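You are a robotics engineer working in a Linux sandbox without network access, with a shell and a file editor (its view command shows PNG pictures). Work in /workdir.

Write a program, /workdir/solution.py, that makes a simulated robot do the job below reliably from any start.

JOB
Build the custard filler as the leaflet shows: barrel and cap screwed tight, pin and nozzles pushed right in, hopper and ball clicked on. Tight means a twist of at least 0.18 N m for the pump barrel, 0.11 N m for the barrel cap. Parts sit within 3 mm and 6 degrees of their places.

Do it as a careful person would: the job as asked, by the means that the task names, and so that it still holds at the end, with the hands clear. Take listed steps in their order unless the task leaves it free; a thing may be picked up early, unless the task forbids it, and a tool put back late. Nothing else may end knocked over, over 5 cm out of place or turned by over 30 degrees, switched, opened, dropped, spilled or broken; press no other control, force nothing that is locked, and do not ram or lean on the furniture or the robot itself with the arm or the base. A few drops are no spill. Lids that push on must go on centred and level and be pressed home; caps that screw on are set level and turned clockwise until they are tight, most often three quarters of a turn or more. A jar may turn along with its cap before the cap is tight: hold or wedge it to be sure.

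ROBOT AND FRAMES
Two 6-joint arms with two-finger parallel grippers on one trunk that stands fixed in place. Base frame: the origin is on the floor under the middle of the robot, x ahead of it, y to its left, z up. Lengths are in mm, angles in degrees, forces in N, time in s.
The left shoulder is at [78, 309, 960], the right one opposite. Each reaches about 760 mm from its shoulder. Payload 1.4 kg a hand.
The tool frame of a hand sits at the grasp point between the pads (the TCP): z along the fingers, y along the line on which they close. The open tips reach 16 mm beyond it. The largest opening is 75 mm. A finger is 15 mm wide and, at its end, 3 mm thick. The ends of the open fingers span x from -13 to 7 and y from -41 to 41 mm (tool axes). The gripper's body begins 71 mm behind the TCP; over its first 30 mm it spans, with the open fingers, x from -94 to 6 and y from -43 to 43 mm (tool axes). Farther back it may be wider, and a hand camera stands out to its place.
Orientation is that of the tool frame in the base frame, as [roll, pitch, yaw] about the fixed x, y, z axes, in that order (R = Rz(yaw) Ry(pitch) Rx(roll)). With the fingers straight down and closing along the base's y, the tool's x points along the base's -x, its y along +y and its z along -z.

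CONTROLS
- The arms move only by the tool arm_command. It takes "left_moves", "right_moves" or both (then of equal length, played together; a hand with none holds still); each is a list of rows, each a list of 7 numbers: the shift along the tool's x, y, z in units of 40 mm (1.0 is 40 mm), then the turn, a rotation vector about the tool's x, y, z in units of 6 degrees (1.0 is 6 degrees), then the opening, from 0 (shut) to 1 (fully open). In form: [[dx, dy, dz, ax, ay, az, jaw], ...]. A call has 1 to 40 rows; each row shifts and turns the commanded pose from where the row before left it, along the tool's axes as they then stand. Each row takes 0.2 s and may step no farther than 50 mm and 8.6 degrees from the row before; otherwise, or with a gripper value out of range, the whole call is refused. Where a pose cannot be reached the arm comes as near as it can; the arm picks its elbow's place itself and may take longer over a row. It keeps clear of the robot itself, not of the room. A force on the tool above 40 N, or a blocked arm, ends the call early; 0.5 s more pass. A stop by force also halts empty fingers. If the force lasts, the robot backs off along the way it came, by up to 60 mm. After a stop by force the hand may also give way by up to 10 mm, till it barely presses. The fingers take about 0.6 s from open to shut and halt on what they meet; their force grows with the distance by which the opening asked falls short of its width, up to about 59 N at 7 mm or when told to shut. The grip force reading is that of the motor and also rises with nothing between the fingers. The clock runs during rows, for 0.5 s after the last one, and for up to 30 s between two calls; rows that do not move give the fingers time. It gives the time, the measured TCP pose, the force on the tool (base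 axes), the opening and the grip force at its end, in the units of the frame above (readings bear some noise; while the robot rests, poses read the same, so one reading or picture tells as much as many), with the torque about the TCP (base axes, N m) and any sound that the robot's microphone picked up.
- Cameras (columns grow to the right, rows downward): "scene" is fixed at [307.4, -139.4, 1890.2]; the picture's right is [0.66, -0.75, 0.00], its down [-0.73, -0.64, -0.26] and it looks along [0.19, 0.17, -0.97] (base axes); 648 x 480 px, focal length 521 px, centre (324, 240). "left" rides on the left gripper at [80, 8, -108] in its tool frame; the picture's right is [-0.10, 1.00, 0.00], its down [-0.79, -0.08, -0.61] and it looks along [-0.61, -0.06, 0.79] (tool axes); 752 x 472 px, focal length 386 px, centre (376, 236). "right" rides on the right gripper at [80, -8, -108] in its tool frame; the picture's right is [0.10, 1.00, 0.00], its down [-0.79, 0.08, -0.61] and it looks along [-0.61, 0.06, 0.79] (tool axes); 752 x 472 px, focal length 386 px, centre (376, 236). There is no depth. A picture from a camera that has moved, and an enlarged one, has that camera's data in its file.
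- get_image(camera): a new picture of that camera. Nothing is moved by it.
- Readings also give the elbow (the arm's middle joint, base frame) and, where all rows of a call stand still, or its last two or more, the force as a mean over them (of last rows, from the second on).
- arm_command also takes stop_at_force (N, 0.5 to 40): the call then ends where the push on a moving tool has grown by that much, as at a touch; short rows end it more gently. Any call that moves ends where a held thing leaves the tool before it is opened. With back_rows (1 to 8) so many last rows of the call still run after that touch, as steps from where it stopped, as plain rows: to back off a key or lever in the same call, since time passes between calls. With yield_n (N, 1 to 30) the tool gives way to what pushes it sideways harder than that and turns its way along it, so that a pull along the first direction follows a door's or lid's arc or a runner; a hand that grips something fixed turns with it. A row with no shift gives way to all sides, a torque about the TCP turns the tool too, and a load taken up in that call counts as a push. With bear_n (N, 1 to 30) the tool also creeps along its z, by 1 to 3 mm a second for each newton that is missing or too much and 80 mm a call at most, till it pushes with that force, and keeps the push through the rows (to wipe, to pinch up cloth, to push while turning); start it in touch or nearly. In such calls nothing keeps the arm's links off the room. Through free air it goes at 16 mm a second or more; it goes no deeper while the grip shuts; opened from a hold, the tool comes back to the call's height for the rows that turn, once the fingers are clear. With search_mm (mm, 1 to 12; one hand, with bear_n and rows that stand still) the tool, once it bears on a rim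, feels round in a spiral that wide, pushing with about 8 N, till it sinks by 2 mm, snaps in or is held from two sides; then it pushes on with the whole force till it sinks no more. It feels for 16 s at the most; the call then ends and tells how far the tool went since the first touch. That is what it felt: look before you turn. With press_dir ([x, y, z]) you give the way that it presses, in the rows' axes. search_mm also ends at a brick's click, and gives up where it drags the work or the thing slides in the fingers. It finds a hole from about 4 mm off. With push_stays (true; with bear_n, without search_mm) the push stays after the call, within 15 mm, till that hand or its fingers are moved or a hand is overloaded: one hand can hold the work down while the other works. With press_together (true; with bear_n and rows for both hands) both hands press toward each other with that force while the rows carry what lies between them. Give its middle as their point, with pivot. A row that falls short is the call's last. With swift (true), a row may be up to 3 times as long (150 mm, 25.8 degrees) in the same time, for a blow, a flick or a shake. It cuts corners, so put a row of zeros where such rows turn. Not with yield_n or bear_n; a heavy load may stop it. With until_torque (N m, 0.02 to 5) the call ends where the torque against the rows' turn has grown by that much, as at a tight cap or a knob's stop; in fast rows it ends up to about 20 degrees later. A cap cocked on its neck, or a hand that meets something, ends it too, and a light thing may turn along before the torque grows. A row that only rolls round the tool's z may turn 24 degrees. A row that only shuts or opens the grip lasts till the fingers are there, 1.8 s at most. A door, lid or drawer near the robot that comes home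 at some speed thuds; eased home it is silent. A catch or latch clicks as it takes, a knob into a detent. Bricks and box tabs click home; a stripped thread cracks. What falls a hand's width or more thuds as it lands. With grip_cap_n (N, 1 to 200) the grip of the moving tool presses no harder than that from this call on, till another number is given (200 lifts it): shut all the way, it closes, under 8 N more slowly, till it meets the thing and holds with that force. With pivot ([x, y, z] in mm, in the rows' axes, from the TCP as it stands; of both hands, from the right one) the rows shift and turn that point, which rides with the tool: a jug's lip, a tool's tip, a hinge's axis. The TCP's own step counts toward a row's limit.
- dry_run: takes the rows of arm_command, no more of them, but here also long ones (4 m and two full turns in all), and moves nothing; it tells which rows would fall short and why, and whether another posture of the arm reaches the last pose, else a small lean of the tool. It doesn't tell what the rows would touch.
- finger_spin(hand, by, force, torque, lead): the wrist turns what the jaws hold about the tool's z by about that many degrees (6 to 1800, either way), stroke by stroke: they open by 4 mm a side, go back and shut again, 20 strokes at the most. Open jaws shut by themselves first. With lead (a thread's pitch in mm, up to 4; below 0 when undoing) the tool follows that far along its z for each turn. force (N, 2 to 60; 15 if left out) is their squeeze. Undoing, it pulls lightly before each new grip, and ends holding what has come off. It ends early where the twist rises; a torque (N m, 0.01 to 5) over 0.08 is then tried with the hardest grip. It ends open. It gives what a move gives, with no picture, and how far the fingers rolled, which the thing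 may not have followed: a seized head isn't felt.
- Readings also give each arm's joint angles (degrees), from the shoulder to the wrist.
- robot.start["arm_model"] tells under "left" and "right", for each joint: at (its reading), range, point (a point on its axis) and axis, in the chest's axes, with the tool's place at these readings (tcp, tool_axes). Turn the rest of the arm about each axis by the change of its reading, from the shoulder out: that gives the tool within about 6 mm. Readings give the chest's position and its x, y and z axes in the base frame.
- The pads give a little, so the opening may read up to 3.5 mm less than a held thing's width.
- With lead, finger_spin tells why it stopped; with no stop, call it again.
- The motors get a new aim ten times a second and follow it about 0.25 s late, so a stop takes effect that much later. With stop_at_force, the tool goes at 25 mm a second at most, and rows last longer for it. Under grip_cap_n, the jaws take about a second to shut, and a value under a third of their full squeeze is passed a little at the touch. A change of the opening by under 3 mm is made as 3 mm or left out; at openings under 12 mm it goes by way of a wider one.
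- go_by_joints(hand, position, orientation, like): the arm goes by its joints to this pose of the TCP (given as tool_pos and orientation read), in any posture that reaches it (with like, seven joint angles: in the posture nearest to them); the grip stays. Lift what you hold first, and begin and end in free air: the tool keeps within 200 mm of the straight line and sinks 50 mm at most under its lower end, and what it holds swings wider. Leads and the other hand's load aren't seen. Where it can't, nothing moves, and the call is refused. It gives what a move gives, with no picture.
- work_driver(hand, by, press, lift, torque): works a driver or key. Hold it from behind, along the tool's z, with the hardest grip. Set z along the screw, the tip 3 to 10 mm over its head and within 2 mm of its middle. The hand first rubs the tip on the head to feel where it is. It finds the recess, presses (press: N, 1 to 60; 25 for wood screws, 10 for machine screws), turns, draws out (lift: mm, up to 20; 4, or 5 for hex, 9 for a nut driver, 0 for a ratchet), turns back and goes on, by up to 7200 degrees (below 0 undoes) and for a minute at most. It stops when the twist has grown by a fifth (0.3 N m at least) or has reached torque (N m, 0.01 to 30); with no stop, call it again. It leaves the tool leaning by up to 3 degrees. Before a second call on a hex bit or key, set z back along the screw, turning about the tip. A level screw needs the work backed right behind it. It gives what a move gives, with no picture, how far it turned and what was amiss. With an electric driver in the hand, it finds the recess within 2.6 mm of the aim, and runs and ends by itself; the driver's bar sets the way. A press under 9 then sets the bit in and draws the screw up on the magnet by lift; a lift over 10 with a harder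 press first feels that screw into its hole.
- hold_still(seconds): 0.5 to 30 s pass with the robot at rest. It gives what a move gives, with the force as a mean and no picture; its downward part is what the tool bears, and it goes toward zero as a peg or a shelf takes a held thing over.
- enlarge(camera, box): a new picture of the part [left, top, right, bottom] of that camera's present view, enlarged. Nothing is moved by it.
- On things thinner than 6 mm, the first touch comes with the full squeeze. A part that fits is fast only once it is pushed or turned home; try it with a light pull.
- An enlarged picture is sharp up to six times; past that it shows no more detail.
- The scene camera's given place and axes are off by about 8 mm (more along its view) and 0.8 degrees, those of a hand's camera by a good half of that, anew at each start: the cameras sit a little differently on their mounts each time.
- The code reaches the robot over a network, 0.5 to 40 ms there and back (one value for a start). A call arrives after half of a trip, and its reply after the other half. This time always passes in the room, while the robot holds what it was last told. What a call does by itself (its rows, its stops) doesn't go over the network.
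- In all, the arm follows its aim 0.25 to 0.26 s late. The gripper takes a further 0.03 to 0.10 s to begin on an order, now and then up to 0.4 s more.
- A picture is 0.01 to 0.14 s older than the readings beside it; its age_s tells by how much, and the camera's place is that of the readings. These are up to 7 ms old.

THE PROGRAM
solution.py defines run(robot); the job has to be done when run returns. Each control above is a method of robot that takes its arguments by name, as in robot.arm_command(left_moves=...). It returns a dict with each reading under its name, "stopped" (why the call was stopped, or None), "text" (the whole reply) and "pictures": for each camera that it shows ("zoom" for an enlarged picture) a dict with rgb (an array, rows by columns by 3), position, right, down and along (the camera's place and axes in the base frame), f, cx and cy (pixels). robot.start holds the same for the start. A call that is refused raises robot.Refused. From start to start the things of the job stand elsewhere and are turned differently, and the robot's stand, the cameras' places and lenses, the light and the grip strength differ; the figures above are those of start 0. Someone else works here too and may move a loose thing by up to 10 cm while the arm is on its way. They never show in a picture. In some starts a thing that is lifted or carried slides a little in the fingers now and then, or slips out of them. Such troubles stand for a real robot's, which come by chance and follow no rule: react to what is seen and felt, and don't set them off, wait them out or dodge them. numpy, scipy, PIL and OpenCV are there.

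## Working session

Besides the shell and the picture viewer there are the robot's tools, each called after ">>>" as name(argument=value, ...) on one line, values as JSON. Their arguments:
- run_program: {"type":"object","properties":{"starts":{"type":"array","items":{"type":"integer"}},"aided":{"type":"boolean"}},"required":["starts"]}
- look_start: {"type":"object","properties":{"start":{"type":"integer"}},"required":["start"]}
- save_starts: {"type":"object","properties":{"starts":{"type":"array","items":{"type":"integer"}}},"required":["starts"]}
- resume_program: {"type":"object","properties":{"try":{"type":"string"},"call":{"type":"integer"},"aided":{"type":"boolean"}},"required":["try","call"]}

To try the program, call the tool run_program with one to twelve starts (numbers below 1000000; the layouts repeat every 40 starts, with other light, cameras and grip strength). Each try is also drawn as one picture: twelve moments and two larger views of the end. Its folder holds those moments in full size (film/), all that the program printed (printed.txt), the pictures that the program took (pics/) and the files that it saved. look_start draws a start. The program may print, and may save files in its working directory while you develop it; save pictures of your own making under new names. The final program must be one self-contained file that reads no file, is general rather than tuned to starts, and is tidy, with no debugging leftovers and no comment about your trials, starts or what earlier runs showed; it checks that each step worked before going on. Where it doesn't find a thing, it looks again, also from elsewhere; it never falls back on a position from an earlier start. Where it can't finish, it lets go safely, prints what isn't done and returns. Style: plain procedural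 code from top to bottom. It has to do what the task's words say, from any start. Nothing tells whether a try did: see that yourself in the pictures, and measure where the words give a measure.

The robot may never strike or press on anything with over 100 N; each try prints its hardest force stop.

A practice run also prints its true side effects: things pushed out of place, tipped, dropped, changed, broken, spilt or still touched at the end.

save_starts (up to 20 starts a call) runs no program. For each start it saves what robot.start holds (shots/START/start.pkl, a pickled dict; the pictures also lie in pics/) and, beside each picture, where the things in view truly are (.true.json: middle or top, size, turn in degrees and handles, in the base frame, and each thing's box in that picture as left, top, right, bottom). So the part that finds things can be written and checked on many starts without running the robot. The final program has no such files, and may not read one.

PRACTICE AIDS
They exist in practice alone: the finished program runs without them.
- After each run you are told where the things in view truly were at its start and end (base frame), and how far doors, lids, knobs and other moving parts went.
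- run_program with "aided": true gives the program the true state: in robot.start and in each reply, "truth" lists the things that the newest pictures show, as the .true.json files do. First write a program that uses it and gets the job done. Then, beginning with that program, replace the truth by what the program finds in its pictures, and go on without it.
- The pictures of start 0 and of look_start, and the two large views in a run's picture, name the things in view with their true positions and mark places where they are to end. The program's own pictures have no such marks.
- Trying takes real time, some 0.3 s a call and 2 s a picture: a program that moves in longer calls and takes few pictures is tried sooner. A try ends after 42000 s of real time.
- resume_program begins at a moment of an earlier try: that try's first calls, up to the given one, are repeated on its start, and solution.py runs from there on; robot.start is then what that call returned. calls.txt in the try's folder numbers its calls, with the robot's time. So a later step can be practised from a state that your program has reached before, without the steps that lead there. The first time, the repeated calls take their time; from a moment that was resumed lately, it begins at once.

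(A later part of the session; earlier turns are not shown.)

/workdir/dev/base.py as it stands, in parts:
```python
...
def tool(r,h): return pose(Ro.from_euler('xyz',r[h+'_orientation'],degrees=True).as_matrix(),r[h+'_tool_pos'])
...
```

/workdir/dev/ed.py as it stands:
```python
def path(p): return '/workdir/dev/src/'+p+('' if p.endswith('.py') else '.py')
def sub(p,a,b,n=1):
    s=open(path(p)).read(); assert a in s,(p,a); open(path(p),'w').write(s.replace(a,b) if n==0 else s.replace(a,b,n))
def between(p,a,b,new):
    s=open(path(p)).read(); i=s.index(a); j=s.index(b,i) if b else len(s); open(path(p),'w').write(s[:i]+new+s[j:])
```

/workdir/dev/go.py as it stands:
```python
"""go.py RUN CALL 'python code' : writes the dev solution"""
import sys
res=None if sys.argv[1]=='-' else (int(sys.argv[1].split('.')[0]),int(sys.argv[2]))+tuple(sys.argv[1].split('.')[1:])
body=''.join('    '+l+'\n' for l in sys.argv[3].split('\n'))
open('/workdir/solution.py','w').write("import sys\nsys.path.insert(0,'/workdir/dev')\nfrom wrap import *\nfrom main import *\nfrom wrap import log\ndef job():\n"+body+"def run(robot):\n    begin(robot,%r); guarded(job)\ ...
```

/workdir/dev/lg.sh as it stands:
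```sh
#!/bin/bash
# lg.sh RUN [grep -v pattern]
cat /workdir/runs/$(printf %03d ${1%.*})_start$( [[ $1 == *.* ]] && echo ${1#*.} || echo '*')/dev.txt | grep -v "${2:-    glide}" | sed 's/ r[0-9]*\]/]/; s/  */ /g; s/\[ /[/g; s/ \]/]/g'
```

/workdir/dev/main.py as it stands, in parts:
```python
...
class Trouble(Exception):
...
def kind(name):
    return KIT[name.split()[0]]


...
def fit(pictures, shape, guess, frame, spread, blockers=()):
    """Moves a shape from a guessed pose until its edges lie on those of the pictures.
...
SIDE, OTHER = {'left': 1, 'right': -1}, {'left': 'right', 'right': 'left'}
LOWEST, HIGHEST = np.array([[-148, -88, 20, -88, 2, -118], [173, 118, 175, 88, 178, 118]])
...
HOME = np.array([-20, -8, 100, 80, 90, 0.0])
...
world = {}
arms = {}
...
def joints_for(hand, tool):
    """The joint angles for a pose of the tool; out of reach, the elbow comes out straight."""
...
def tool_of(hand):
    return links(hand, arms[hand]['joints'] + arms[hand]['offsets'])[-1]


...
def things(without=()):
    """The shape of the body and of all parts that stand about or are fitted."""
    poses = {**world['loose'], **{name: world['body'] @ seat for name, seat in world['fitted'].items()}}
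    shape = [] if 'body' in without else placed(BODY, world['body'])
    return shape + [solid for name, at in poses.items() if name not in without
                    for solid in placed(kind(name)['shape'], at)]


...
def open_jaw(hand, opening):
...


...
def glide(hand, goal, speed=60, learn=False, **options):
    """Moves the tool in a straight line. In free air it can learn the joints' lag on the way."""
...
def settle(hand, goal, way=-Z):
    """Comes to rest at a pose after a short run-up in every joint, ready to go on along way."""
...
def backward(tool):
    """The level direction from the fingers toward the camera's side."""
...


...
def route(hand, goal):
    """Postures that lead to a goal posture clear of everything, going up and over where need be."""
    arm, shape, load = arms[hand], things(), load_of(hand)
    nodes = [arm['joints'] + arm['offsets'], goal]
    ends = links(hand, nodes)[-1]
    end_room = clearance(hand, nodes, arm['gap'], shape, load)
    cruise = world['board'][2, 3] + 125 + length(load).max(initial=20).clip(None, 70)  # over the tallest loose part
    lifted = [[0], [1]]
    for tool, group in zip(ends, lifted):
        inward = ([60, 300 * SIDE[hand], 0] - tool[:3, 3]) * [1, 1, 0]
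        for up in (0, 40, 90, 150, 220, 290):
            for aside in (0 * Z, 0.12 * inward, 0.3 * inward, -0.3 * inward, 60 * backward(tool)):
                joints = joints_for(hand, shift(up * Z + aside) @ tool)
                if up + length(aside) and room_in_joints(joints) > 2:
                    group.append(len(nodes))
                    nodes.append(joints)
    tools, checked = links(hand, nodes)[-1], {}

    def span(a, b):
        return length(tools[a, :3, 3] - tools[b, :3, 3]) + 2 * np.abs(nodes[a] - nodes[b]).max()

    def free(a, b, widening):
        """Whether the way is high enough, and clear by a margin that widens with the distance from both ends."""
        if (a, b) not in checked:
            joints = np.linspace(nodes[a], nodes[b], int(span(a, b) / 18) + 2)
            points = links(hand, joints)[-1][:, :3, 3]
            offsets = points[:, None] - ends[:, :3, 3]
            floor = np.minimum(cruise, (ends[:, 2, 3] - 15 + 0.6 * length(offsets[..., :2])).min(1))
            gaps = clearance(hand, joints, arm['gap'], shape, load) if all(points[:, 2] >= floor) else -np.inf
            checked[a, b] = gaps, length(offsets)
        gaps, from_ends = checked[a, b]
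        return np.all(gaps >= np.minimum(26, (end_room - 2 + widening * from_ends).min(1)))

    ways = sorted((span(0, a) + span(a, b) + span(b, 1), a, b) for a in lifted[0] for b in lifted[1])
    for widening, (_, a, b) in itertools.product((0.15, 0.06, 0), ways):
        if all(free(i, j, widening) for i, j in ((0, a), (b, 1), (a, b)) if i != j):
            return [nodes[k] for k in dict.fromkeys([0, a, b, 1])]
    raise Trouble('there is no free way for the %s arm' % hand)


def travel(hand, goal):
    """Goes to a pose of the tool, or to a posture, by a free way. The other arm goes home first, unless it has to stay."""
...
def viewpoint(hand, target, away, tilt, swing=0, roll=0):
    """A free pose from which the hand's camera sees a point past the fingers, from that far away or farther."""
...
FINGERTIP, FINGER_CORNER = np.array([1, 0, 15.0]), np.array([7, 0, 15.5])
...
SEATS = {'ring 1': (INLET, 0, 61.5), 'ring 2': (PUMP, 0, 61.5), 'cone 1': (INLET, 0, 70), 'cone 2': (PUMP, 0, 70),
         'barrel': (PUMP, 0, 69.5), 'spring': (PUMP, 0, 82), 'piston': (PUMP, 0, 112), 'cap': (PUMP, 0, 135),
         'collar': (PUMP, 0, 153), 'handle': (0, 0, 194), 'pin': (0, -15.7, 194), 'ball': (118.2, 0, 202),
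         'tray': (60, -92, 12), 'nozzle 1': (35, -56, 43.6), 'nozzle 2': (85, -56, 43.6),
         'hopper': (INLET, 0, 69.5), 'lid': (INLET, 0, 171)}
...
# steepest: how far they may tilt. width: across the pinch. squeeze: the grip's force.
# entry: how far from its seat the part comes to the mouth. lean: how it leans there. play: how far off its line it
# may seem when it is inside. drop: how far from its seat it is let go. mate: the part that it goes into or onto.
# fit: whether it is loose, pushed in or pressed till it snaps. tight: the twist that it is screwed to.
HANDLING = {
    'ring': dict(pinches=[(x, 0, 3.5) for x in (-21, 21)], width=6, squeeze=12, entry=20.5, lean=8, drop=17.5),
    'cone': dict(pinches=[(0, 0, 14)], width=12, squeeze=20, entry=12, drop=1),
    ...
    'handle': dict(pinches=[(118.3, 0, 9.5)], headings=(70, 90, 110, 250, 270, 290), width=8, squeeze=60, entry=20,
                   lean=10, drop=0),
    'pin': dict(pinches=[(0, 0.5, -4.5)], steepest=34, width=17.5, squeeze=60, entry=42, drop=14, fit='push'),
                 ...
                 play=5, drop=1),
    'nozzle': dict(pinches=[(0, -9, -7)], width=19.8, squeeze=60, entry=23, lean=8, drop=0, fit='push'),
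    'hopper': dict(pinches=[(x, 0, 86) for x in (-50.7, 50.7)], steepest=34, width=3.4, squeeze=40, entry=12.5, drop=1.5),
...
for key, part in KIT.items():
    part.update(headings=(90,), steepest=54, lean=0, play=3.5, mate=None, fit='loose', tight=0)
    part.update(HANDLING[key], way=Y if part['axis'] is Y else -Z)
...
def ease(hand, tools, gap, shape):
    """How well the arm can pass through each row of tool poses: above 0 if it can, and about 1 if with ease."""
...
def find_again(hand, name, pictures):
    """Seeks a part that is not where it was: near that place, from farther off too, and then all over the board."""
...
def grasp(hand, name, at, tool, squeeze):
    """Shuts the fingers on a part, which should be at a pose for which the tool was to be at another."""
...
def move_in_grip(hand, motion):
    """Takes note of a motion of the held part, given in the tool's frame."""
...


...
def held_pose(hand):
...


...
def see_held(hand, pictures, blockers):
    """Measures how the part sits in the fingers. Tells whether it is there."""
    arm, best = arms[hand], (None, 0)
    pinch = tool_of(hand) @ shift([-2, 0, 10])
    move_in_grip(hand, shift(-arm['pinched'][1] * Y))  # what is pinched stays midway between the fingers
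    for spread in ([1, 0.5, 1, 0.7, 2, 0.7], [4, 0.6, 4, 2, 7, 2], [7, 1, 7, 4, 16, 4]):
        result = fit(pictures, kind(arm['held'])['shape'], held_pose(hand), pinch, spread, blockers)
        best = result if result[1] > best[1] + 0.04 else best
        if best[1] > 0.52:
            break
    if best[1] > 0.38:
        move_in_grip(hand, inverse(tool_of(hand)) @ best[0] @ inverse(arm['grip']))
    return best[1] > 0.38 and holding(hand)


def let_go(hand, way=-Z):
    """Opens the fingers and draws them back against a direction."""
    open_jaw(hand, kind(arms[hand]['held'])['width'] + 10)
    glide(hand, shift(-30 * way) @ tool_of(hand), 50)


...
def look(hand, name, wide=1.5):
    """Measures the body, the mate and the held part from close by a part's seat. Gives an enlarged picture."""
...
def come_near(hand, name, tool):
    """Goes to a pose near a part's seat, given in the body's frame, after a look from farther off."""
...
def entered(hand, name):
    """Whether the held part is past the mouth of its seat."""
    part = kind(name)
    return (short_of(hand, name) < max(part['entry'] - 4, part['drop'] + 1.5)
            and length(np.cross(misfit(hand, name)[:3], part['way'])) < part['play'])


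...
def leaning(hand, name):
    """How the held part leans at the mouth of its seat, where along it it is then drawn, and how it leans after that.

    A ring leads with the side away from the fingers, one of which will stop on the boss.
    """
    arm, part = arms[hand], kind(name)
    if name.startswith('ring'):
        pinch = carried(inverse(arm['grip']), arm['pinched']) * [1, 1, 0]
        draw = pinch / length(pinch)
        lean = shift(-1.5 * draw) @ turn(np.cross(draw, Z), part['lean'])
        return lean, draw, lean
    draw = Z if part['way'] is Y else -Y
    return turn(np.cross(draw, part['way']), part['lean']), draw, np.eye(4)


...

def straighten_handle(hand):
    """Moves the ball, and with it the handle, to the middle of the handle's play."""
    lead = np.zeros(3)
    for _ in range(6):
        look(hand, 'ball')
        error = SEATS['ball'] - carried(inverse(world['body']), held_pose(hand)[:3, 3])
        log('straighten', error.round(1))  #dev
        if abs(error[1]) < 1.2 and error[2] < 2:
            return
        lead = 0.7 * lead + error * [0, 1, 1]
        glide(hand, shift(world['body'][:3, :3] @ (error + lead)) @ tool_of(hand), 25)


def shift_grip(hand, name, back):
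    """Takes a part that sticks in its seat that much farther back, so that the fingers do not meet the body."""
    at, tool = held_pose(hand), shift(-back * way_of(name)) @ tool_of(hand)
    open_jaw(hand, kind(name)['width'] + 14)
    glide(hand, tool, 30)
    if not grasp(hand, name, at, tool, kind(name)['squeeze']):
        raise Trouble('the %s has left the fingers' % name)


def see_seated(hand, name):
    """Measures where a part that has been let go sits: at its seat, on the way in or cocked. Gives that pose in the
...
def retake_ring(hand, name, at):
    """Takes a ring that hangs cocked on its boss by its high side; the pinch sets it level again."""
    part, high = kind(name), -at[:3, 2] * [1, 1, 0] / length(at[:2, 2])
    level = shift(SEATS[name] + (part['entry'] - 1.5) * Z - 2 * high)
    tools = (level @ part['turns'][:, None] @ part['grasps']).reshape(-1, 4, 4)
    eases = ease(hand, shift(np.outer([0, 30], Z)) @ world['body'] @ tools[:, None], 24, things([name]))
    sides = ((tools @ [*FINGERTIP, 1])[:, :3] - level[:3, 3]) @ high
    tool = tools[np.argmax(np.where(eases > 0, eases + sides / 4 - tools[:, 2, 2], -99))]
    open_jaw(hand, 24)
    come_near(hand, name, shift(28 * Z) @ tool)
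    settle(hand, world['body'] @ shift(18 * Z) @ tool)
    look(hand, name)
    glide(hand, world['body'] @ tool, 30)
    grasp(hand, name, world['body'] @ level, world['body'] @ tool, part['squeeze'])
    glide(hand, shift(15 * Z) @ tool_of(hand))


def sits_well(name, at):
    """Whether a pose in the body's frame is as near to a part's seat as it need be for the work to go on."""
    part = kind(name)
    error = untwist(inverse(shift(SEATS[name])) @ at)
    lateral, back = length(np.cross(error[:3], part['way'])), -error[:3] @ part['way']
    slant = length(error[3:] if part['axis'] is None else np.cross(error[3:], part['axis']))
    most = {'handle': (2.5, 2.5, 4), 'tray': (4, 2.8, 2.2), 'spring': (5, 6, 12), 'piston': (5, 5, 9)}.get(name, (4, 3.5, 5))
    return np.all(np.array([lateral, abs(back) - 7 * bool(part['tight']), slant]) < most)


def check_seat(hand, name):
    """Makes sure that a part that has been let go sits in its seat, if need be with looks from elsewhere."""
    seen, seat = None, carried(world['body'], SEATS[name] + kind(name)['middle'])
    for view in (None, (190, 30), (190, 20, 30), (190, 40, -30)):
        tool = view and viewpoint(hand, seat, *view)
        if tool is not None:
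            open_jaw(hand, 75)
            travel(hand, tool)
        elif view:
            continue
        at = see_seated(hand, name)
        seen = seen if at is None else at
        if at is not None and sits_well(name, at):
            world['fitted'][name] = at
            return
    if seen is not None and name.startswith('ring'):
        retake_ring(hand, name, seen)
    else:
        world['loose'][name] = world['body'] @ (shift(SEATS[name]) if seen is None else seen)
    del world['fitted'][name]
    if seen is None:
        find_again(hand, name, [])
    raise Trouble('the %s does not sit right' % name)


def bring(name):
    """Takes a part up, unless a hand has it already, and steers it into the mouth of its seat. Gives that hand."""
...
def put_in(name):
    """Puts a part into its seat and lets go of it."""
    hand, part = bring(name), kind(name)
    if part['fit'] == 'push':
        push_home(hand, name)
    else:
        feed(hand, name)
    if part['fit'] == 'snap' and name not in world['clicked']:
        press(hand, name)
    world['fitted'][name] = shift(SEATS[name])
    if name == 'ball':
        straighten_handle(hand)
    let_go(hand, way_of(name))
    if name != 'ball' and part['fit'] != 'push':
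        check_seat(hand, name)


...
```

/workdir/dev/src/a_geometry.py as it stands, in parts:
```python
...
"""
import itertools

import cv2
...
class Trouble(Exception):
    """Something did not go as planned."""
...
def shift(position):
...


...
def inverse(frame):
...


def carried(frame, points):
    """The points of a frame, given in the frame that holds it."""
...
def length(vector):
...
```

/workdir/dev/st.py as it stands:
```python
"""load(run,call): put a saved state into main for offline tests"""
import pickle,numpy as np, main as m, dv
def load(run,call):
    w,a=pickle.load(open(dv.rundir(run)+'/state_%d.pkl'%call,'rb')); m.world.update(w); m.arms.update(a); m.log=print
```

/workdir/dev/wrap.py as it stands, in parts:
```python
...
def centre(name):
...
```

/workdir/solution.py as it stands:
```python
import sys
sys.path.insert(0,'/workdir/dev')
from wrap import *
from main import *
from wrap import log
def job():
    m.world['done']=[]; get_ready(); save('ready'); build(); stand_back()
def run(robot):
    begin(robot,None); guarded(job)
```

```bash
cd /workdir/dev; cp -r src src_v7; cat > e1.py <<'E'
from ed import *
# route: lazy graph search, lifts clipped to the joints' limits
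between('d_arm',"    lifted = [[0], [1]]\n","    tools, checked =","""    for tool, posture in zip(ends, list(nodes)):
        inward = ([60, 300 * SIDE[hand], 0] - tool[:3, 3]) * [1, 1, 0]
        for up in (0, 40, 90, 150, 220):
            for aside in (0 * Z, 0.12 * inward, 0.3 * inward, -0.3 * inward, 60 * backward(tool))[up == 0:]:
                nodes.append(np.clip(joints_for(hand, shift(up * Z + aside) @ tool), LOWEST + 3, HIGHEST - 3))
        nodes.append(np.r_[posture[0], HOME[1:]])
""")
between('d_arm',"    ways = sorted((span(0, a)","    raise Trouble('there is no free way","""    for widening in (0.15, 0.06, 0):
        queue, reached = [(0, 0, [0])], set()
        while queue:
            _, so_far, way = heapq.heappop(queue)
            if way[-1] in reached or (way[1:] and not free(*sorted(way[-2:]), widening)):
                continue
            if way[-1] == 1:
                return [nodes[k] for k in way]
            reached.add(way[-1])
            for k in set(range(len(nodes))) - reached:
                cost = so_far + span(way[-1], k) + 30
                heapq.heappush(queue, (cost + 1.5 * span(k, 1), cost, way + [k]))
""")
sub('a_geometry',"import itertools\n","import heapq\nimport itertools\n")
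# held part: keep the known grip unless the picture prefers another
between('g_handling',"    arm, best = arms[hand], (None, 0)\n","    if best[1] > 0.38:\n        move_in_grip","""    arm, shape = arms[hand], kind(arms[hand]['held'])['shape']
    pinch = tool_of(hand) @ shift([-2, 0, 10])
    move_in_grip(hand, shift(-arm['pinched'][1] * Y))  # what is pinched stays midway between the fingers
    best = fit(pictures, shape, held_pose(hand), pinch, [0] * 6, blockers)
    for margin, spread in ((0.015, [1, 0.5, 1, 0.7, 2, 0.7]), (0.04, [4, 0.6, 4, 2, 7, 2]), (0.06, [7, 1, 7, 4, 16, 4])):
        result = fit(pictures, shape, held_pose(hand), pinch, spread, blockers)
        best = result if result[1] > best[1] + margin else best
        if best[1] > 0.52:
            break
""")
sub('g_handling',"max(part['entry'] - 4, part['drop'] + 1.5)","max(part['entry'] - part['bite'], part['drop'] + 1.5)")
sub('f_planning',"lean=0, play=3.5,","lean=0, bite=4, play=3.5,")
sub('f_planning',"entry=23, lean=8, drop=0,","entry=23, lean=8, bite=1.8, drop=0,")
sub('f_planning',"lean=10, drop=0),","lean=10, play=12, drop=0),")
sub('f_planning',"lean: how it leans there. play: how far off its line it\n# may seem when it is inside. drop: how far from its seat it is let go. mate: the part that it goes into or onto.\n# fit:","lean: how it leans there. bite: how far past the mouth\n# it counts as inside. play: how far off its line it may then seem. drop: how far from its seat it is let go.\n# mate: the part that it goes into or onto. fit:")
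sub('f_planning',"(x, 0, 3.5) for x in (-21, 21)], width=6, squeeze=12, entry=20.5, lean=8, drop=17.5)","(x, 0, 6.5) for x in (-21, 21)], width=6, squeeze=12, entry=20.5, lean=8, bite=2.5, drop=15)")
sub('g_handling',"        return lean, draw, lean\n","        return lean, draw, np.eye(4)\n")
between('g_handling',"def straighten_handle(hand):","def shift_grip",'''def centre(hand, name, tolerance):
    """Moves the held part by sight until it is within a tolerance, along each of the body's axes, of its seat."""
    lead = np.zeros(3)
    for _ in range(6):
        look(hand, name)
        error = SEATS[name] - carried(inverse(world['body']), held_pose(hand)[:3, 3])
        log('centre', error.round(1))  #dev
        if np.all(np.abs(error) < tolerance):
            return
        lead = 0.7 * lead + error * (np.abs(error) > tolerance) * 0.8
        glide(hand, shift(world['body'][:3, :3] @ (error + lead)) @ tool_of(hand), 25)


''')
sub('g_handling',"""    if name == 'ball':
        straighten_handle(hand)
""","""    if name in ('handle', 'ball'):  # the handle has play in its fork, and the ball moves it
        centre(hand, name, [1.6, 3, 2] if name == 'handle' else [9, 1.2, 2.5])
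""")
sub('g_handling',"'handle': (2.5, 2.5, 4)","'handle': (3.3, 2.5, 4)")
sub('g_handling',"""    open_jaw(hand, kind(arms[hand]['held'])['width'] + 10)
    glide(hand, shift(-30 * way)""","""    open_jaw(hand, max(kind(arms[hand]['held'])['width'] + 10, 30 * arms[hand]['held'].startswith('ring')))
    glide(hand, shift(-30 * way)""")
E
python3 e1.py && python3 build.py && python3 t_route.py | sed '/-----/,$d' | grep -v ends; cat build.py
```

```text
 [ 32.  48.  56.  48.  78. -20.]] room [36.  10.1] 25.8 None
route 3
199 {'left': (None, True), 'right': ('ring 1', False)}
 [-20.  -8. 100.  80.  90.   0.]] room [30.3 36. ] 7.0 ring 1
route 3
 [ -9.  53.  68.  55.  85. -55.]] room [30.3 26.6] 7.0 ring 1
route 4
257 {'left': (None, True), 'right': ('ring 1', False)}
 [-20.  -8. 100.  80.  90.   0.]] room [36. 36.] 6.4 ring 1
route 3
 [ -9.  53.  69.  55.  85. -56.]] room [36.  26.4] 6.4 ring 1
route 4
import glob
s=''.join(open(f).read() for f in sorted(glob.glob('/workdir/dev/src/*.py')))
open('/workdir/dev/main.py','w').write(s)
open('/workdir/dev/final.py','w').write(''.join(l for l in s.splitlines(True) if not l.rstrip().endswith('#dev')).rstrip()+'\n')
```

```bash
cd /workdir/dev; cat > e1.py <<'E'
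from ed import *
sub('g_handling',"""    if seen is not None and name.startswith('ring'):
        retake_ring(hand, name, seen)
    else:
        world['loose'][name] = world['body'] @ (shift(SEATS[name]) if seen is None else seen)
    del world['fitted'][name]
    if seen is None:
        find_again(hand, name, [])
""","""    del world['fitted'][name]
    world['loose'][name] = world['body'] @ (shift(SEATS[name]) if seen is None else seen)
    if seen is None:
        find_again(hand, name, [])
    elif name.startswith('ring'):
        retake_ring(hand, name, seen)
""")
sub('g_handling',"""    grasp(hand, name, world['body'] @ level, world['body'] @ tool, part['squeeze'])
""","""    grasp(hand, name, world['body'] @ level, world['body'] @ tool, part['squeeze'])
    del world['loose'][name]
""")
sub('g_handling',"""            world['fitted'][name] = at
            return
    del""","""            world['fitted'][name] = at
            return
        if at is not None and before is not None and length(at[:3, 3] - before[:3, 3]) < 2:
            break
    del""")
sub('g_handling',"""        at = see_seated(hand, name)
        seen = seen if at is None else at
""","""        at, before = see_seated(hand, name), seen
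        seen = before if at is None else at
""")
E
python3 e1.py && python3 build.py && python3 go.py 55.4 60 "m.world['done']+=list(SEATS)[2:]; build()" && echo ok
```

```text
ok
```

>>> resume_program(try="055_start4", call=60, aided=true)

```text
start 4: the program ran to its end; ended at 232 s after 103 calls; force stops 0; side effects: none; picture: runs/056_start4/film.png
truly, at the start (base frame, mm): filler body middle [392.0, -331.0, 855.0], turned -137.0 degrees; valve cone middle [513.0, -99.0, 764.0], turned -137.0 degrees; seal ring middle [629.0, 11.0, 763.0], turned -137.0 degrees; valve cone middle [470.0, -141.0, 764.0], turned -137.0 degrees; seal ring middle [568.0, -48.0, 763.0], turned -137.0 degrees; return spring middle [287.0, -500.0, 767.0], turned -137.0 degrees; piston middle [553.0, -185.0, 788.0], turned -137.0 degrees; dose collar middle [236.0, -548.0, 759.0], turned -137.0 degrees; pump handle middle [214.0, -686.0, 776.0], turned -137.0 degrees; pivot pin middle [107.0, -536.0, 772.0], turned -137.0 degrees; drip catcher middle [323.0, -582.0, 761.0], turned -137.0 degrees; filling nozzle middle [211.0, -434.0, 772.0], turned -137.0 degrees; filling nozzle middle [160.0, -483.0, 772.0], turned -137.0 degrees; hopper top middle [643.0, -252.0, 767.0], turned -137.0 degrees; pump barrel middle [684.0, -62.0, 789.0], turned -137.0 degrees; barrel cap middle [619.0, -124.0, 761.0], turned -137.0 degrees
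truly, at the end (base frame, mm): filler body middle [392.0, -331.0, 855.0], turned -137.0 degrees; valve cone middle [513.0, -99.0, 764.0], turned -137.0 degrees; seal ring middle [374.0, -410.0, 818.0], turned -125.0 degrees; valve cone middle [470.0, -141.0, 764.0], turned -137.0 degrees; seal ring middle [484.0, -307.0, 818.0], turned 168.0 degrees; return spring middle [287.0, -500.0, 767.0], turned -137.0 degrees; piston middle [553.0, -185.0, 788.0], turned -137.0 degrees; dose collar middle [236.0, -548.0, 759.0], turned -137.0 degrees; pump handle middle [214.0, -686.0, 776.0], turned -137.0 degrees; pivot pin middle [108.0, -536.0, 772.0], turned -137.0 degrees; drip catcher middle [323.0, -582.0, 761.0], turned -137.0 degrees; filling nozzle middle [211.0, -434.0, 772.0], turned -137.0 degrees; filling nozzle middle [160.0, -483.0, 772.0], turned -137.0 degrees; hopper top middle [643.0, -251.0, 767.0], turned -137.0 degrees; pump barrel middle [684.0, -62.0, 789.0], turned -137.0 degrees; barrel cap middle [619.0, -124.0, 761.0], turned -137.0 degrees
```

```bash
cd /workdir/dev; ./lg.sh 56 "    glide\|trim\|  fit\|search" | grep -v "STATE\|look ring . *$" | cut -c1-130 | sed -n 1,75p
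```

```text
[60 98s] grasp ring 1 right tilt 30 1.11 1.11
[71 116s] pick miss [5.3 1.3 0. 0. 1. -0.1]
[72 119s] gap 6.0 for 6 [2.6 0.6 1.4 -0.1 0.1 -0.1]
[79 127s] look ring 1 [20.9 -37.8 60.7 0.3 -0.3 -0.1] verr [-0.5 -0.6 0.4]
[85 134s] look ring 1 [-1.3 -0.4 28.4 -3.2 7.4 1.] verr [-0.3 0.3 0.1]
[89 140s] dip 0 [1.2 -1.4 17.3 -3.4 5.7 0.7]
[90 141s] wipe [-1.4 -1.8 15.3 -2.5 6.2 0.1]
[91 143s] straight [-0.2 -1. 16.7 0.1 -0.5 -0.2]
[94 144s] look ring 1 [-0.6 -0.9 16.1 -2.9 1.4 -0.6] verr [0.6 0.5 -0.2]
[99 148s] SEATED ring 1 0.75 [-0.7 0.3 0.7 0.2 0.2 -0.] verr [0.5 0.1 0.4]
[99 148s] TRUTH body [392.0, -331.0, 855.0] -137.0 0 [('seal ring', [-81, 0, 66], 305, 0)]
[99 148s] grasp ring 2 right tilt 50 0.91 1.1
[110 164s] pick miss [1.5 0.2 0.3 -0.1 0.1 0.]
[111 166s] gap 5.9 for 6 [1.9 -1.1 0.8 0.3 0.1 0.3]
[118 179s] look ring 2 [47.8 -7.2 60.6 0.1 0.2 -0.6] verr [-0.1 -0.9 0.3]
[124 184s] look ring 2 [-1.1 -2.2 28.1 7.5 -0.4 0.2] verr [0. -1.1 -0.3]
[127 189s] dip 0 [0.3 -1.2 15.3 6.4 -1.4 -0.2]
[128 190s] wipe [-0.5 0.7 15.2 6.5 0.3 0.3]
[129 193s] straight [-0.7 0.2 15.8 -0.7 1.1 0.1]
[132 194s] look ring 2 [0.4 0.7 15.5 2.7 3.5 -0.2] verr [0.4 -0.7 0.2]
[137 198s] SEATED ring 2 0.77 [-1.1 -0.7 9.1 -10.9 2.8 -0.] verr [-1.1 -1.2 -0.2]
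[142 205s] SEATED ring 2 0.77 [-0.5 -0.1 9.3 -10.6 3.1 -0.] verr [-0.5 -0.5 -0.1]
[154 221s] pick miss [1. 1.3 1.8 -0.1 0.1 0.2]
[155 224s] gap 0.0 for 6 [1.8 1.4 2.9 -0.3 0.2 0.3]
[156 225s] TROUBLE the ring 2 does not sit right
[163 232s] SEATED ring 2 0.74 [-0.6 -0.8 0.2 -0.4 -0.1 0.] verr [-0.2 -1.2 -0.1]
[163 232s] TRUTH body [392.0, -331.0, 855.0] -137.0 0 [('seal ring', [70, 1, 66], 12, 0), ('seal ring', [-81, 0, 66], 305, 0)]
```

```bash
cd /workdir/dev; cat > e1.py <<'E'
from ed import *
between('g_handling',"def retake_ring(","def sits_well",'''def free_ring(hand, name, at, hooked):
    """Goes for the high side of a ring that hangs cocked on its boss: pushes it down or, if it is hooked on the
    boss's top, takes it up again."""
    part, high = kind(name), -at[:3, 2] * [1, 1, 0] / length(at[:2, 2])
    level = shift(SEATS[name] + (part['drop'] + 1 if hooked else 2) * Z + (-2 if hooked else 1) * high)
    tools = (level @ part['turns'][:, None] @ part['grasps']).reshape(-1, 4, 4)
    eases = ease(hand, shift(np.outer([0, 40], Z)) @ world['body'] @ tools[:, None], 24 * hooked, things([name]))
    sides = ((tools @ [*FINGERTIP, 1])[:, :3] - level[:3, 3]) @ high
    tool = tools[np.argmax(np.where(eases > 0, eases + sides / 4 - tools[:, 2, 2], -99))]
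    over = shift((SEATS[name][2] + part['entry'] + 13 - level[2, 3]) * Z) @ tool
    open_jaw(hand, 24 * hooked)
    come_near(hand, name, shift(10 * Z) @ over)
    settle(hand, world['body'] @ over)
    look(hand, name)
    glide(hand, world['body'] @ tool, 30)
    if hooked:
        grasp(hand, name, world['body'] @ level, world['body'] @ tool, part['squeeze'])
        del world['fitted'][name]
    glide(hand, world['body'] @ over)


''')
between('g_handling',"def check_seat(","def bring(",'''def check_seat(hand, name, pushes=3):
    """Makes sure that a part that has been let go sits in its seat, if need be with looks from elsewhere."""
    seen, seat = None, carried(world['body'], SEATS[name] + kind(name)['middle'])
    for view in (None, (190, 30), (190, 20, 30), (190, 40, -30)):
        tool = view and viewpoint(hand, seat, *view)
        if tool is not None:
            open_jaw(hand, 75)
            travel(hand, tool)
        elif view:
            continue
        at, before = see_seated(hand, name), seen
        seen = before if at is None else at
        if at is not None and sits_well(name, at):
            world['fitted'][name] = at
            return
        if at is not None and before is not None and length(at[:3, 3] - before[:3, 3]) < 2:
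            break
    if seen is not None and name.startswith('ring'):
        hooked = pushes < 3 and seen[2, 3] - SEATS[name][2] > 11
        free_ring(hand, name, seen, hooked)
        if pushes and not hooked:
            return check_seat(hand, name, pushes - 1)
    if not arms[hand]['held']:
        del world['fitted'][name]
        world['loose'][name] = world['body'] @ (shift(SEATS[name]) if seen is None else seen)
    if seen is None:
        find_again(hand, name, [])
    raise Trouble('the %s does not sit right' % name)


''')
E
python3 e1.py && python3 build.py && python3 go.py 55.1 1449 "build(); stand_back()" && echo ok
```

```text
ok
```

>>> resume_program(try="055_start1", call=1449, aided=true)

```text
start 1: the program ran to its end; ended at 2088 s after 179 calls; force stops 0; side effects: none; picture: runs/057_start1/film.png
truly, at the start (base frame, mm): filler body middle [514.0, 32.0, 855.0], turned -91.0 degrees; valve cone middle [433.0, 281.0, 764.0], turned -91.0 degrees; seal ring middle [435.0, 441.0, 763.0], turned -91.0 degrees; valve cone middle [432.0, 221.0, 764.0], turned -91.0 degrees; seal ring middle [434.0, 356.0, 763.0], turned -91.0 degrees; return spring middle [561.0, -161.0, 767.0], turned -91.0 degrees; piston middle [522.0, 249.0, 788.0], turned -91.0 degrees; dose collar middle [560.0, -231.0, 759.0], turned -91.0 degrees; pump handle middle [643.0, -343.0, 776.0], turned -91.0 degrees; pivot pin middle [461.0, -315.0, 772.0], turned -91.0 degrees; drip catcher middle [645.0, -193.0, 761.0], turned -91.0 degrees; filling nozzle middle [461.0, -170.0, 772.0], turned -91.0 degrees; filling nozzle middle [460.0, -240.0, 772.0], turned -91.0 degrees; hopper top middle [632.0, 267.0, 767.0], turned -91.0 degrees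; pump barrel middle [525.0, 429.0, 789.0], turned -91.0 degrees; barrel cap middle [524.0, 339.0, 761.0], turned -91.0 degrees
truly, at the end (base frame, mm): filler body middle [513.0, 35.0, 855.0], turned -93.0 degrees; valve cone middle [555.0, -35.0, 834.0], turned -37.0 degrees; seal ring middle [554.0, -35.0, 818.0], turned -160.0 degrees; return spring middle [554.0, -36.0, 849.0], turned -78.0 degrees; piston middle [555.0, -35.0, 900.0], turned -102.0 degrees; dose collar middle [555.0, -34.0, 912.0], turned -132.0 degrees; pump handle middle [555.0, -23.0, 953.0], turned -93.0 degrees; pivot pin middle [554.0, 35.0, 945.0], turned -92.0 degrees; drip catcher middle [462.0, -21.0, 773.0], turned -93.0 degrees; filling nozzle middle [480.0, -46.0, 796.0], turned -93.0 degrees; filling nozzle middle [483.0, 4.0, 796.0], turned -93.0 degrees; hopper top middle [562.0, 114.0, 938.0], turned -110.0 degrees; pump barrel middle [555.0, -35.0, 859.0], turned -102.0 degrees; barrel cap middle [555.0, -35.0, 896.0], turned -115.0 degrees; ball grip middle [552.0, -83.0, 968.0], turned -70.0 degrees; custard hopper middle [562.0, 115.0, 876.0], turned -120.0 degrees
```

```bash
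cd /workdir/dev; ./lg.sh 57 "    glide\|trim\|  fit\|search\|rock" | grep -v "STATE" | cut -c1-130 | sed -n 1,95p
```

```text
[1449 1862s] grasp nozzle 2 right tilt 46 1.12 1.02
[1460 1876s] pick miss [-0.7 0.4 -0.7 0.1 0.1 -0.1]
[1461 1877s] gap 19.1 for 19.8 [-0. 0.2 0.3 0.1 0.1 -0.2]
[1468 1884s] look nozzle 2 [2. -83.9 25.7 1. 0.3 -0.9] verr [0.2 -1.1 0.]
[1474 1890s] look nozzle 2 [-1.5 -31.7 1.2 -8. 0.4 -0.1] verr [-0.4 -0.8 -0.6]
[1475 1892s] dip 0 [-0. -21.2 0.7 -9.1 -0.4 0.5]
[1476 1894s] wipe [-0.7 -20.4 4.3 -8.8 -0.2 0.5]
[1477 1896s] straight [0.2 -19.1 -0. -1.6 -0.6 0.5]
[1480 1897s] look nozzle 2 [0.2 -19.4 -0. -1.7 -0.8 0.4] verr [0.2 -0.7 -0.9]
[1484 1909s] holding [10.2 -3.1 6.7 0.7 1.3 -0.7] [2.3 -2.8 25.7]
[1488 1914s] look nozzle 2 [0.1 -19.3 -0.3 -0.6 -0.4 0.3] verr [0.1 -1.6 -0.5]
[1488 1914s] PUSH 4 [0.1 -19.3 -0.3 -0.6 -0.4 0.3] [-4.99 0.03 1.64] 25.0
[1488 1914s] TRUTH body [512.0, 35.0, 855.0] -93.0 0 [('filling nozzle', [85, -93, 44], 0, 90), ('filling nozzle', [35, -73, 44], 
[1492 1921s] look nozzle 2 [0.2 -18.4 0.2 -0.5 -0.4 0.2] verr [0.2 -1.7 0.]
[1492 1921s] PUSH 8 [0.2 -18.4 0.2 -0.5 -0.4 0.2] [-7.93 0.03 0.71] 52.0
[1492 1921s] TRUTH body [512.0, 35.0, 855.0] -93.0 0 [('filling nozzle', [85, -92, 44], 0, 90), ('filling nozzle', [35, -73, 44], 
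[1496 1927s] look nozzle 2 [0.2 -14.5 -0.3 0.2 -0.3 0.1] verr [-0.6 -0.9 -0.8]
[1496 1927s] PUSH 12 [0.2 -14.5 -0.3 0.2 -0.3 0.1] [-11.16 0.42 -0.75] 79.0
[1496 1927s] TRUTH body [512.0, 35.0, 855.0] -93.0 0 [('filling nozzle', [86, -89, 44], 0, 90), ('filling nozzle', [35, -73, 44], 
[1500 1933s] look nozzle 2 [0.1 -6.6 -0.1 0.7 0.5 -0.4] verr [-0.5 0. -0.7]
[1500 1933s] PUSH 16 [0.1 -6.6 -0.1 0.7 0.5 -0.4] [-12.23 1.52 -3.22] 103.0
[1500 1933s] TRUTH body [513.0, 35.0, 855.0] -93.0 0 [('filling nozzle', [86, -82, 44], 0, 91), ('filling nozzle', [35, -74, 44], 
[1504 1939s] look nozzle 2 [-0.3 0.1 0.1 0.6 0.2 -0.7] verr [-0.7 -0.2 -0.5]
[1504 1939s] PUSH 20 [-0.3 0.1 0.1 0.6 0.2 -0.7] [-17.27 1.56 -2.89] 132.0
[1504 1939s] TRUTH body [513.0, 35.0, 855.0] -93.0 0 [('filling nozzle', [85, -75, 44], 0, 91), ('filling nozzle', [35, -74, 44], 
[1508 1946s] look nozzle 2 [-0.1 1. -0.2 0.1 -0. 0.] verr [-0.2 -0.4 -0.7]
[1508 1946s] PUSH 24 [-0.1 1. -0.2 0.1 -0. 0.] [-26.44 0.02 0.55] 164.0
[1508 1946s] TRUTH body [513.0, 35.0, 855.0] -93.0 0 [('filling nozzle', [85, -74, 44], 0, 90), ('filling nozzle', [35, -74, 44], 
[1514 1960s] TRUTH body [513.0, 35.0, 855.0] -93.0 0 [('filling nozzle', [85, -74, 44], 0, 90), ('filling nozzle', [35, -73, 44], 
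[1514 1960s] grasp hopper left tilt 34 0.95 1.12
[1526 1978s] pick miss [-0.1 -0.2 -1. 0. 0. 0.2]
[1527 1980s] gap 3.8 for 3.4 [0.8 0.4 -0.5 -0.1 0.1 0.7]
[1534 1989s] look hopper [15.8 -39.1 59.1 -0.4 0.4 -1.6] verr 
[1540 1995s] look hopper [-4.3 -0.7 21.3 -0. 0.3 -0.3] verr 
[1545 1999s] look hopper [0.8 -4.3 17.2 -1. 0.1 -0.2] verr 
[1550 2003s] look hopper [-0.5 -2.5 19.7 -0.5 0. -0.2] verr 
[1556 2012s] dip 0 [-0.7 -1.8 4.1 -1.4 0.4 -0.1]
[1559 2012s] look hopper [-0.4 -1.7 4.3 -0.9 -0. 0.3] verr 
[1560 2014s] feed 0.5 [-1.7 0.1 2.7 0.1 0.2 -0.1] [3. -1.3 2.2]
[1565 2017s] look hopper 
[1565 2017s] SEATED hopper 0.76 [-0.2 0.2 -0.2 -0.4 0.1 0.] verr 
[1565 2017s] TRUTH body [513.0, 35.0, 855.0] -93.0 0 []
[1565 2017s] grasp lid left tilt 38 1.1 1.11
[1576 2031s] pick miss [0.5 -0.8 0.2 0. -0.1 0.2]
[1577 2033s] gap 22.9 for 23 [1.4 -0.7 1. -0. -0.1 0.3]
[1584 2041s] look lid [-15.1 -45.4 44.6 -1.4 0.2 -0.4] [-0.1 1.1 0.1] verr [-1.5 0. 0.7]
[1590 2046s] look lid [-1.1 -2.1 11.1 -1.2 0.4 -0.1] [0.7 1.8 -0.2] verr [-0.3 1.3 -0.1]
[1595 2050s] look lid [-0.1 -0.8 15.2 -0.6 0.3 -0.4] [0.9 2.2 -0.1] verr [0.8 1.8 0.2]
[1600 2058s] dip 0 [-0.3 -0.8 1.4 -1.9 0.8 -0.4]
[1603 2059s] look lid [0.1 -0.6 2.7 -1.6 0.7 -0.4] [1.2 2.6 0.5] verr [0.5 1.7 0.1]
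[1604 2061s] feed 0 [0.3 -1.3 3. 0.5 -0.2 -0.1] [3. -1.4 0.4]
[1605 2062s] feed 0 [0.1 -1.8 1.4 0.3 -0.1 -0.1] [-1.1 0.1 1.5]
[1609 2064s] look lid [0.5 -1.5 1.1 0.1 -0. -0.1] [0.7 2.1 0.6] verr [0.1 1.8 0.7]
[1609 2064s] PUSH 4 [0.5 -1.5 1.1 0.1 -0. -0.1] [-0.54 0.24 3.95] 32.0
[1609 2064s] TRUTH body [513.0, 35.0, 855.0] -93.0 0 [('hopper top', [-79, -1, 187], -17, 0)]
[1613 2068s] look lid [0.6 -1.4 1.1 0. 0.1 -0.1] [0.8 2.7 0.8] verr [0.4 1.5 0.8]
[1613 2068s] PUSH 8 [0.6 -1.4 1.1 0. 0.1 -0.1] [0.57 -0.15 8.68] 61.0
[1613 2068s] TRUTH body [513.0, 35.0, 855.0] -93.0 0 [('hopper top', [-79, 0, 187], -17, 0)]
[1617 2071s] look lid [0.6 -1.3 1. 0.1 0.1 -0.1] [0.8 2.5 0.9] verr [0.4 1.3 0.9]
[1617 2071s] PUSH 12 [0.6 -1.3 1. 0.1 0.1 -0.1] [-0.07 -0.05 13.16] 88.0
[1617 2071s] TRUTH body [513.0, 35.0, 855.0] -93.0 0 [('hopper top', [-79, 0, 187], -17, 0)]
[1618 2074s] SOUND heard: snap
[1624 2079s] look lid [0.8 2.5 0.9] 
[1624 2079s] SEATED lid 0.73 [1.3 0.6 0.4 0.2 -0.1 0.1] verr [0.2 0.7 0.4]
[1624 2079s] TRUTH body [513.0, 35.0, 855.0] -93.0 0 [('hopper top', [-79, 0, 186], -17, 0)]
```

```bash
cd /workdir/dev
ls ../runs | tail -3; python3 -c "import ast;ast.parse(open('final.py').read());print('ok')"; grep -n "log(\|save(\|truth(\|VERBOSE" final.py
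```

```text
055_start4
056_start4
057_start1
ok
430:        red, green, blue = np.log(cv2.GaussianBlur(picture['rgb'].astype('f4'), (0, 0), 1.2) + 12).transpose(2, 0, 1)
```

View /workdir/runs/057_start1/film.png

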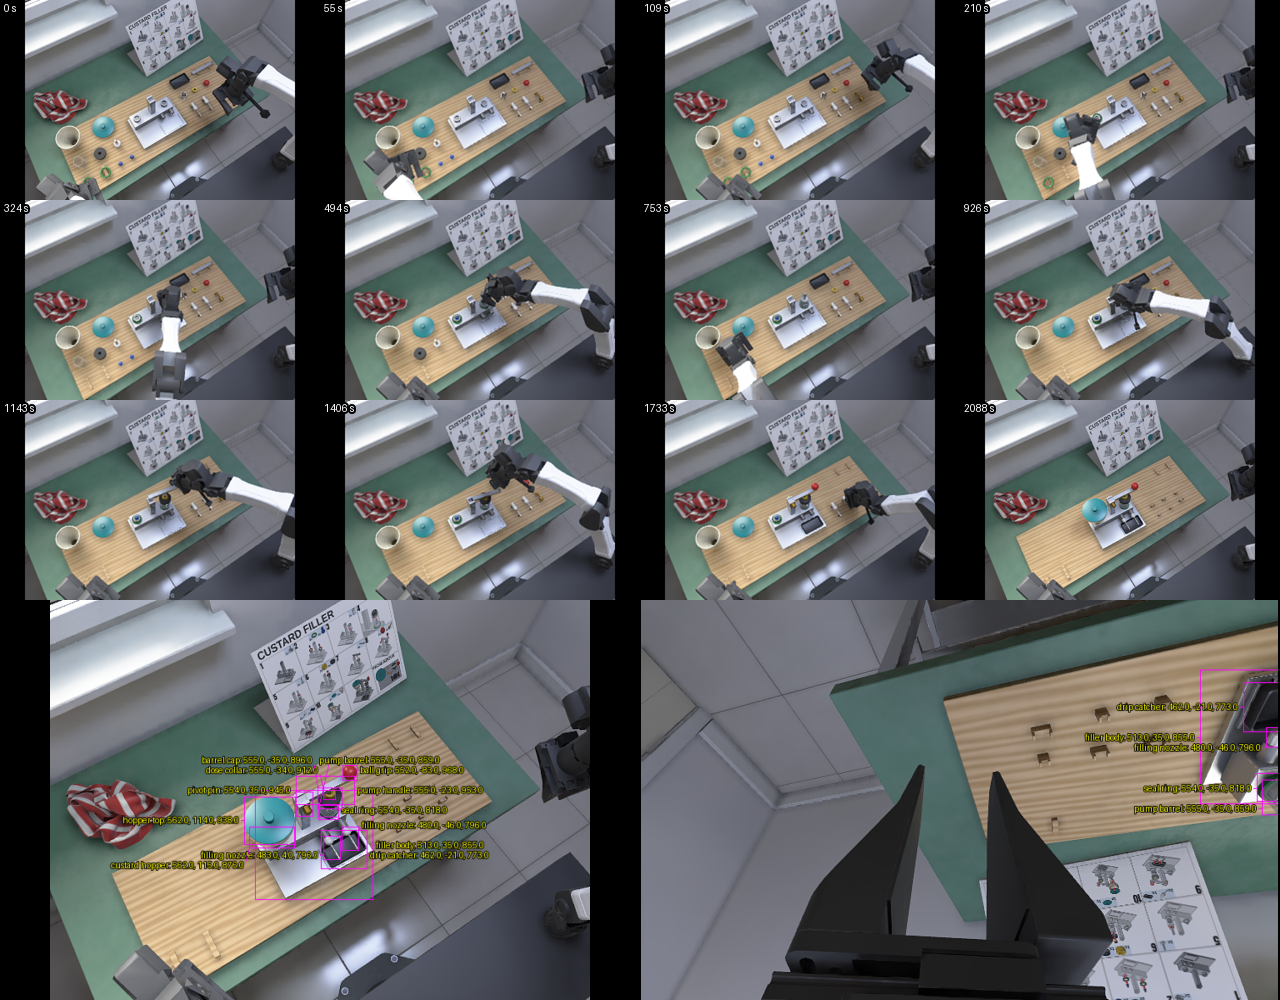

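```bash
cd /workdir/dev; python3 go.py - 0 "m.world['done']=[]
try:
    get_ready(); save('ready'); build()
finally:
    stand_back()" && cat ../solution.py; cat > sm.sh <<'E'
#!/bin/bash
# sm.sh RUN : one-line timeline and the troubles of each start of a run
for d in /workdir/runs/$(printf %03d $1)_start*; do echo "== $(basename $d)"; 
grep "STATE" $d/dev.txt | grep -v "entered\|trouble\|STATE set" | sed 's/\[\([0-9]*\) \([0-9]*\)s r[0-9]*\] STATE \(.*\)/\3@\1/' | tr '\n' ' '; echo
grep "TROUBLE\|STOPPED\|Error\|thud\|crack\|Trouble:" $d/dev.txt | cut -c1-140; tail -1 $d/dev.txt | cut -c1-24; done
E
chmod +x sm.sh
```

```text
import sys
sys.path.insert(0,'/workdir/dev')
from wrap import *
from main import *
from wrap import log
def job():
    m.world['done']=[]
    try:
        get_ready(); save('ready'); build()
    finally:
        stand_back()
def run(robot):
    begin(robot,None); guarded(job)
```

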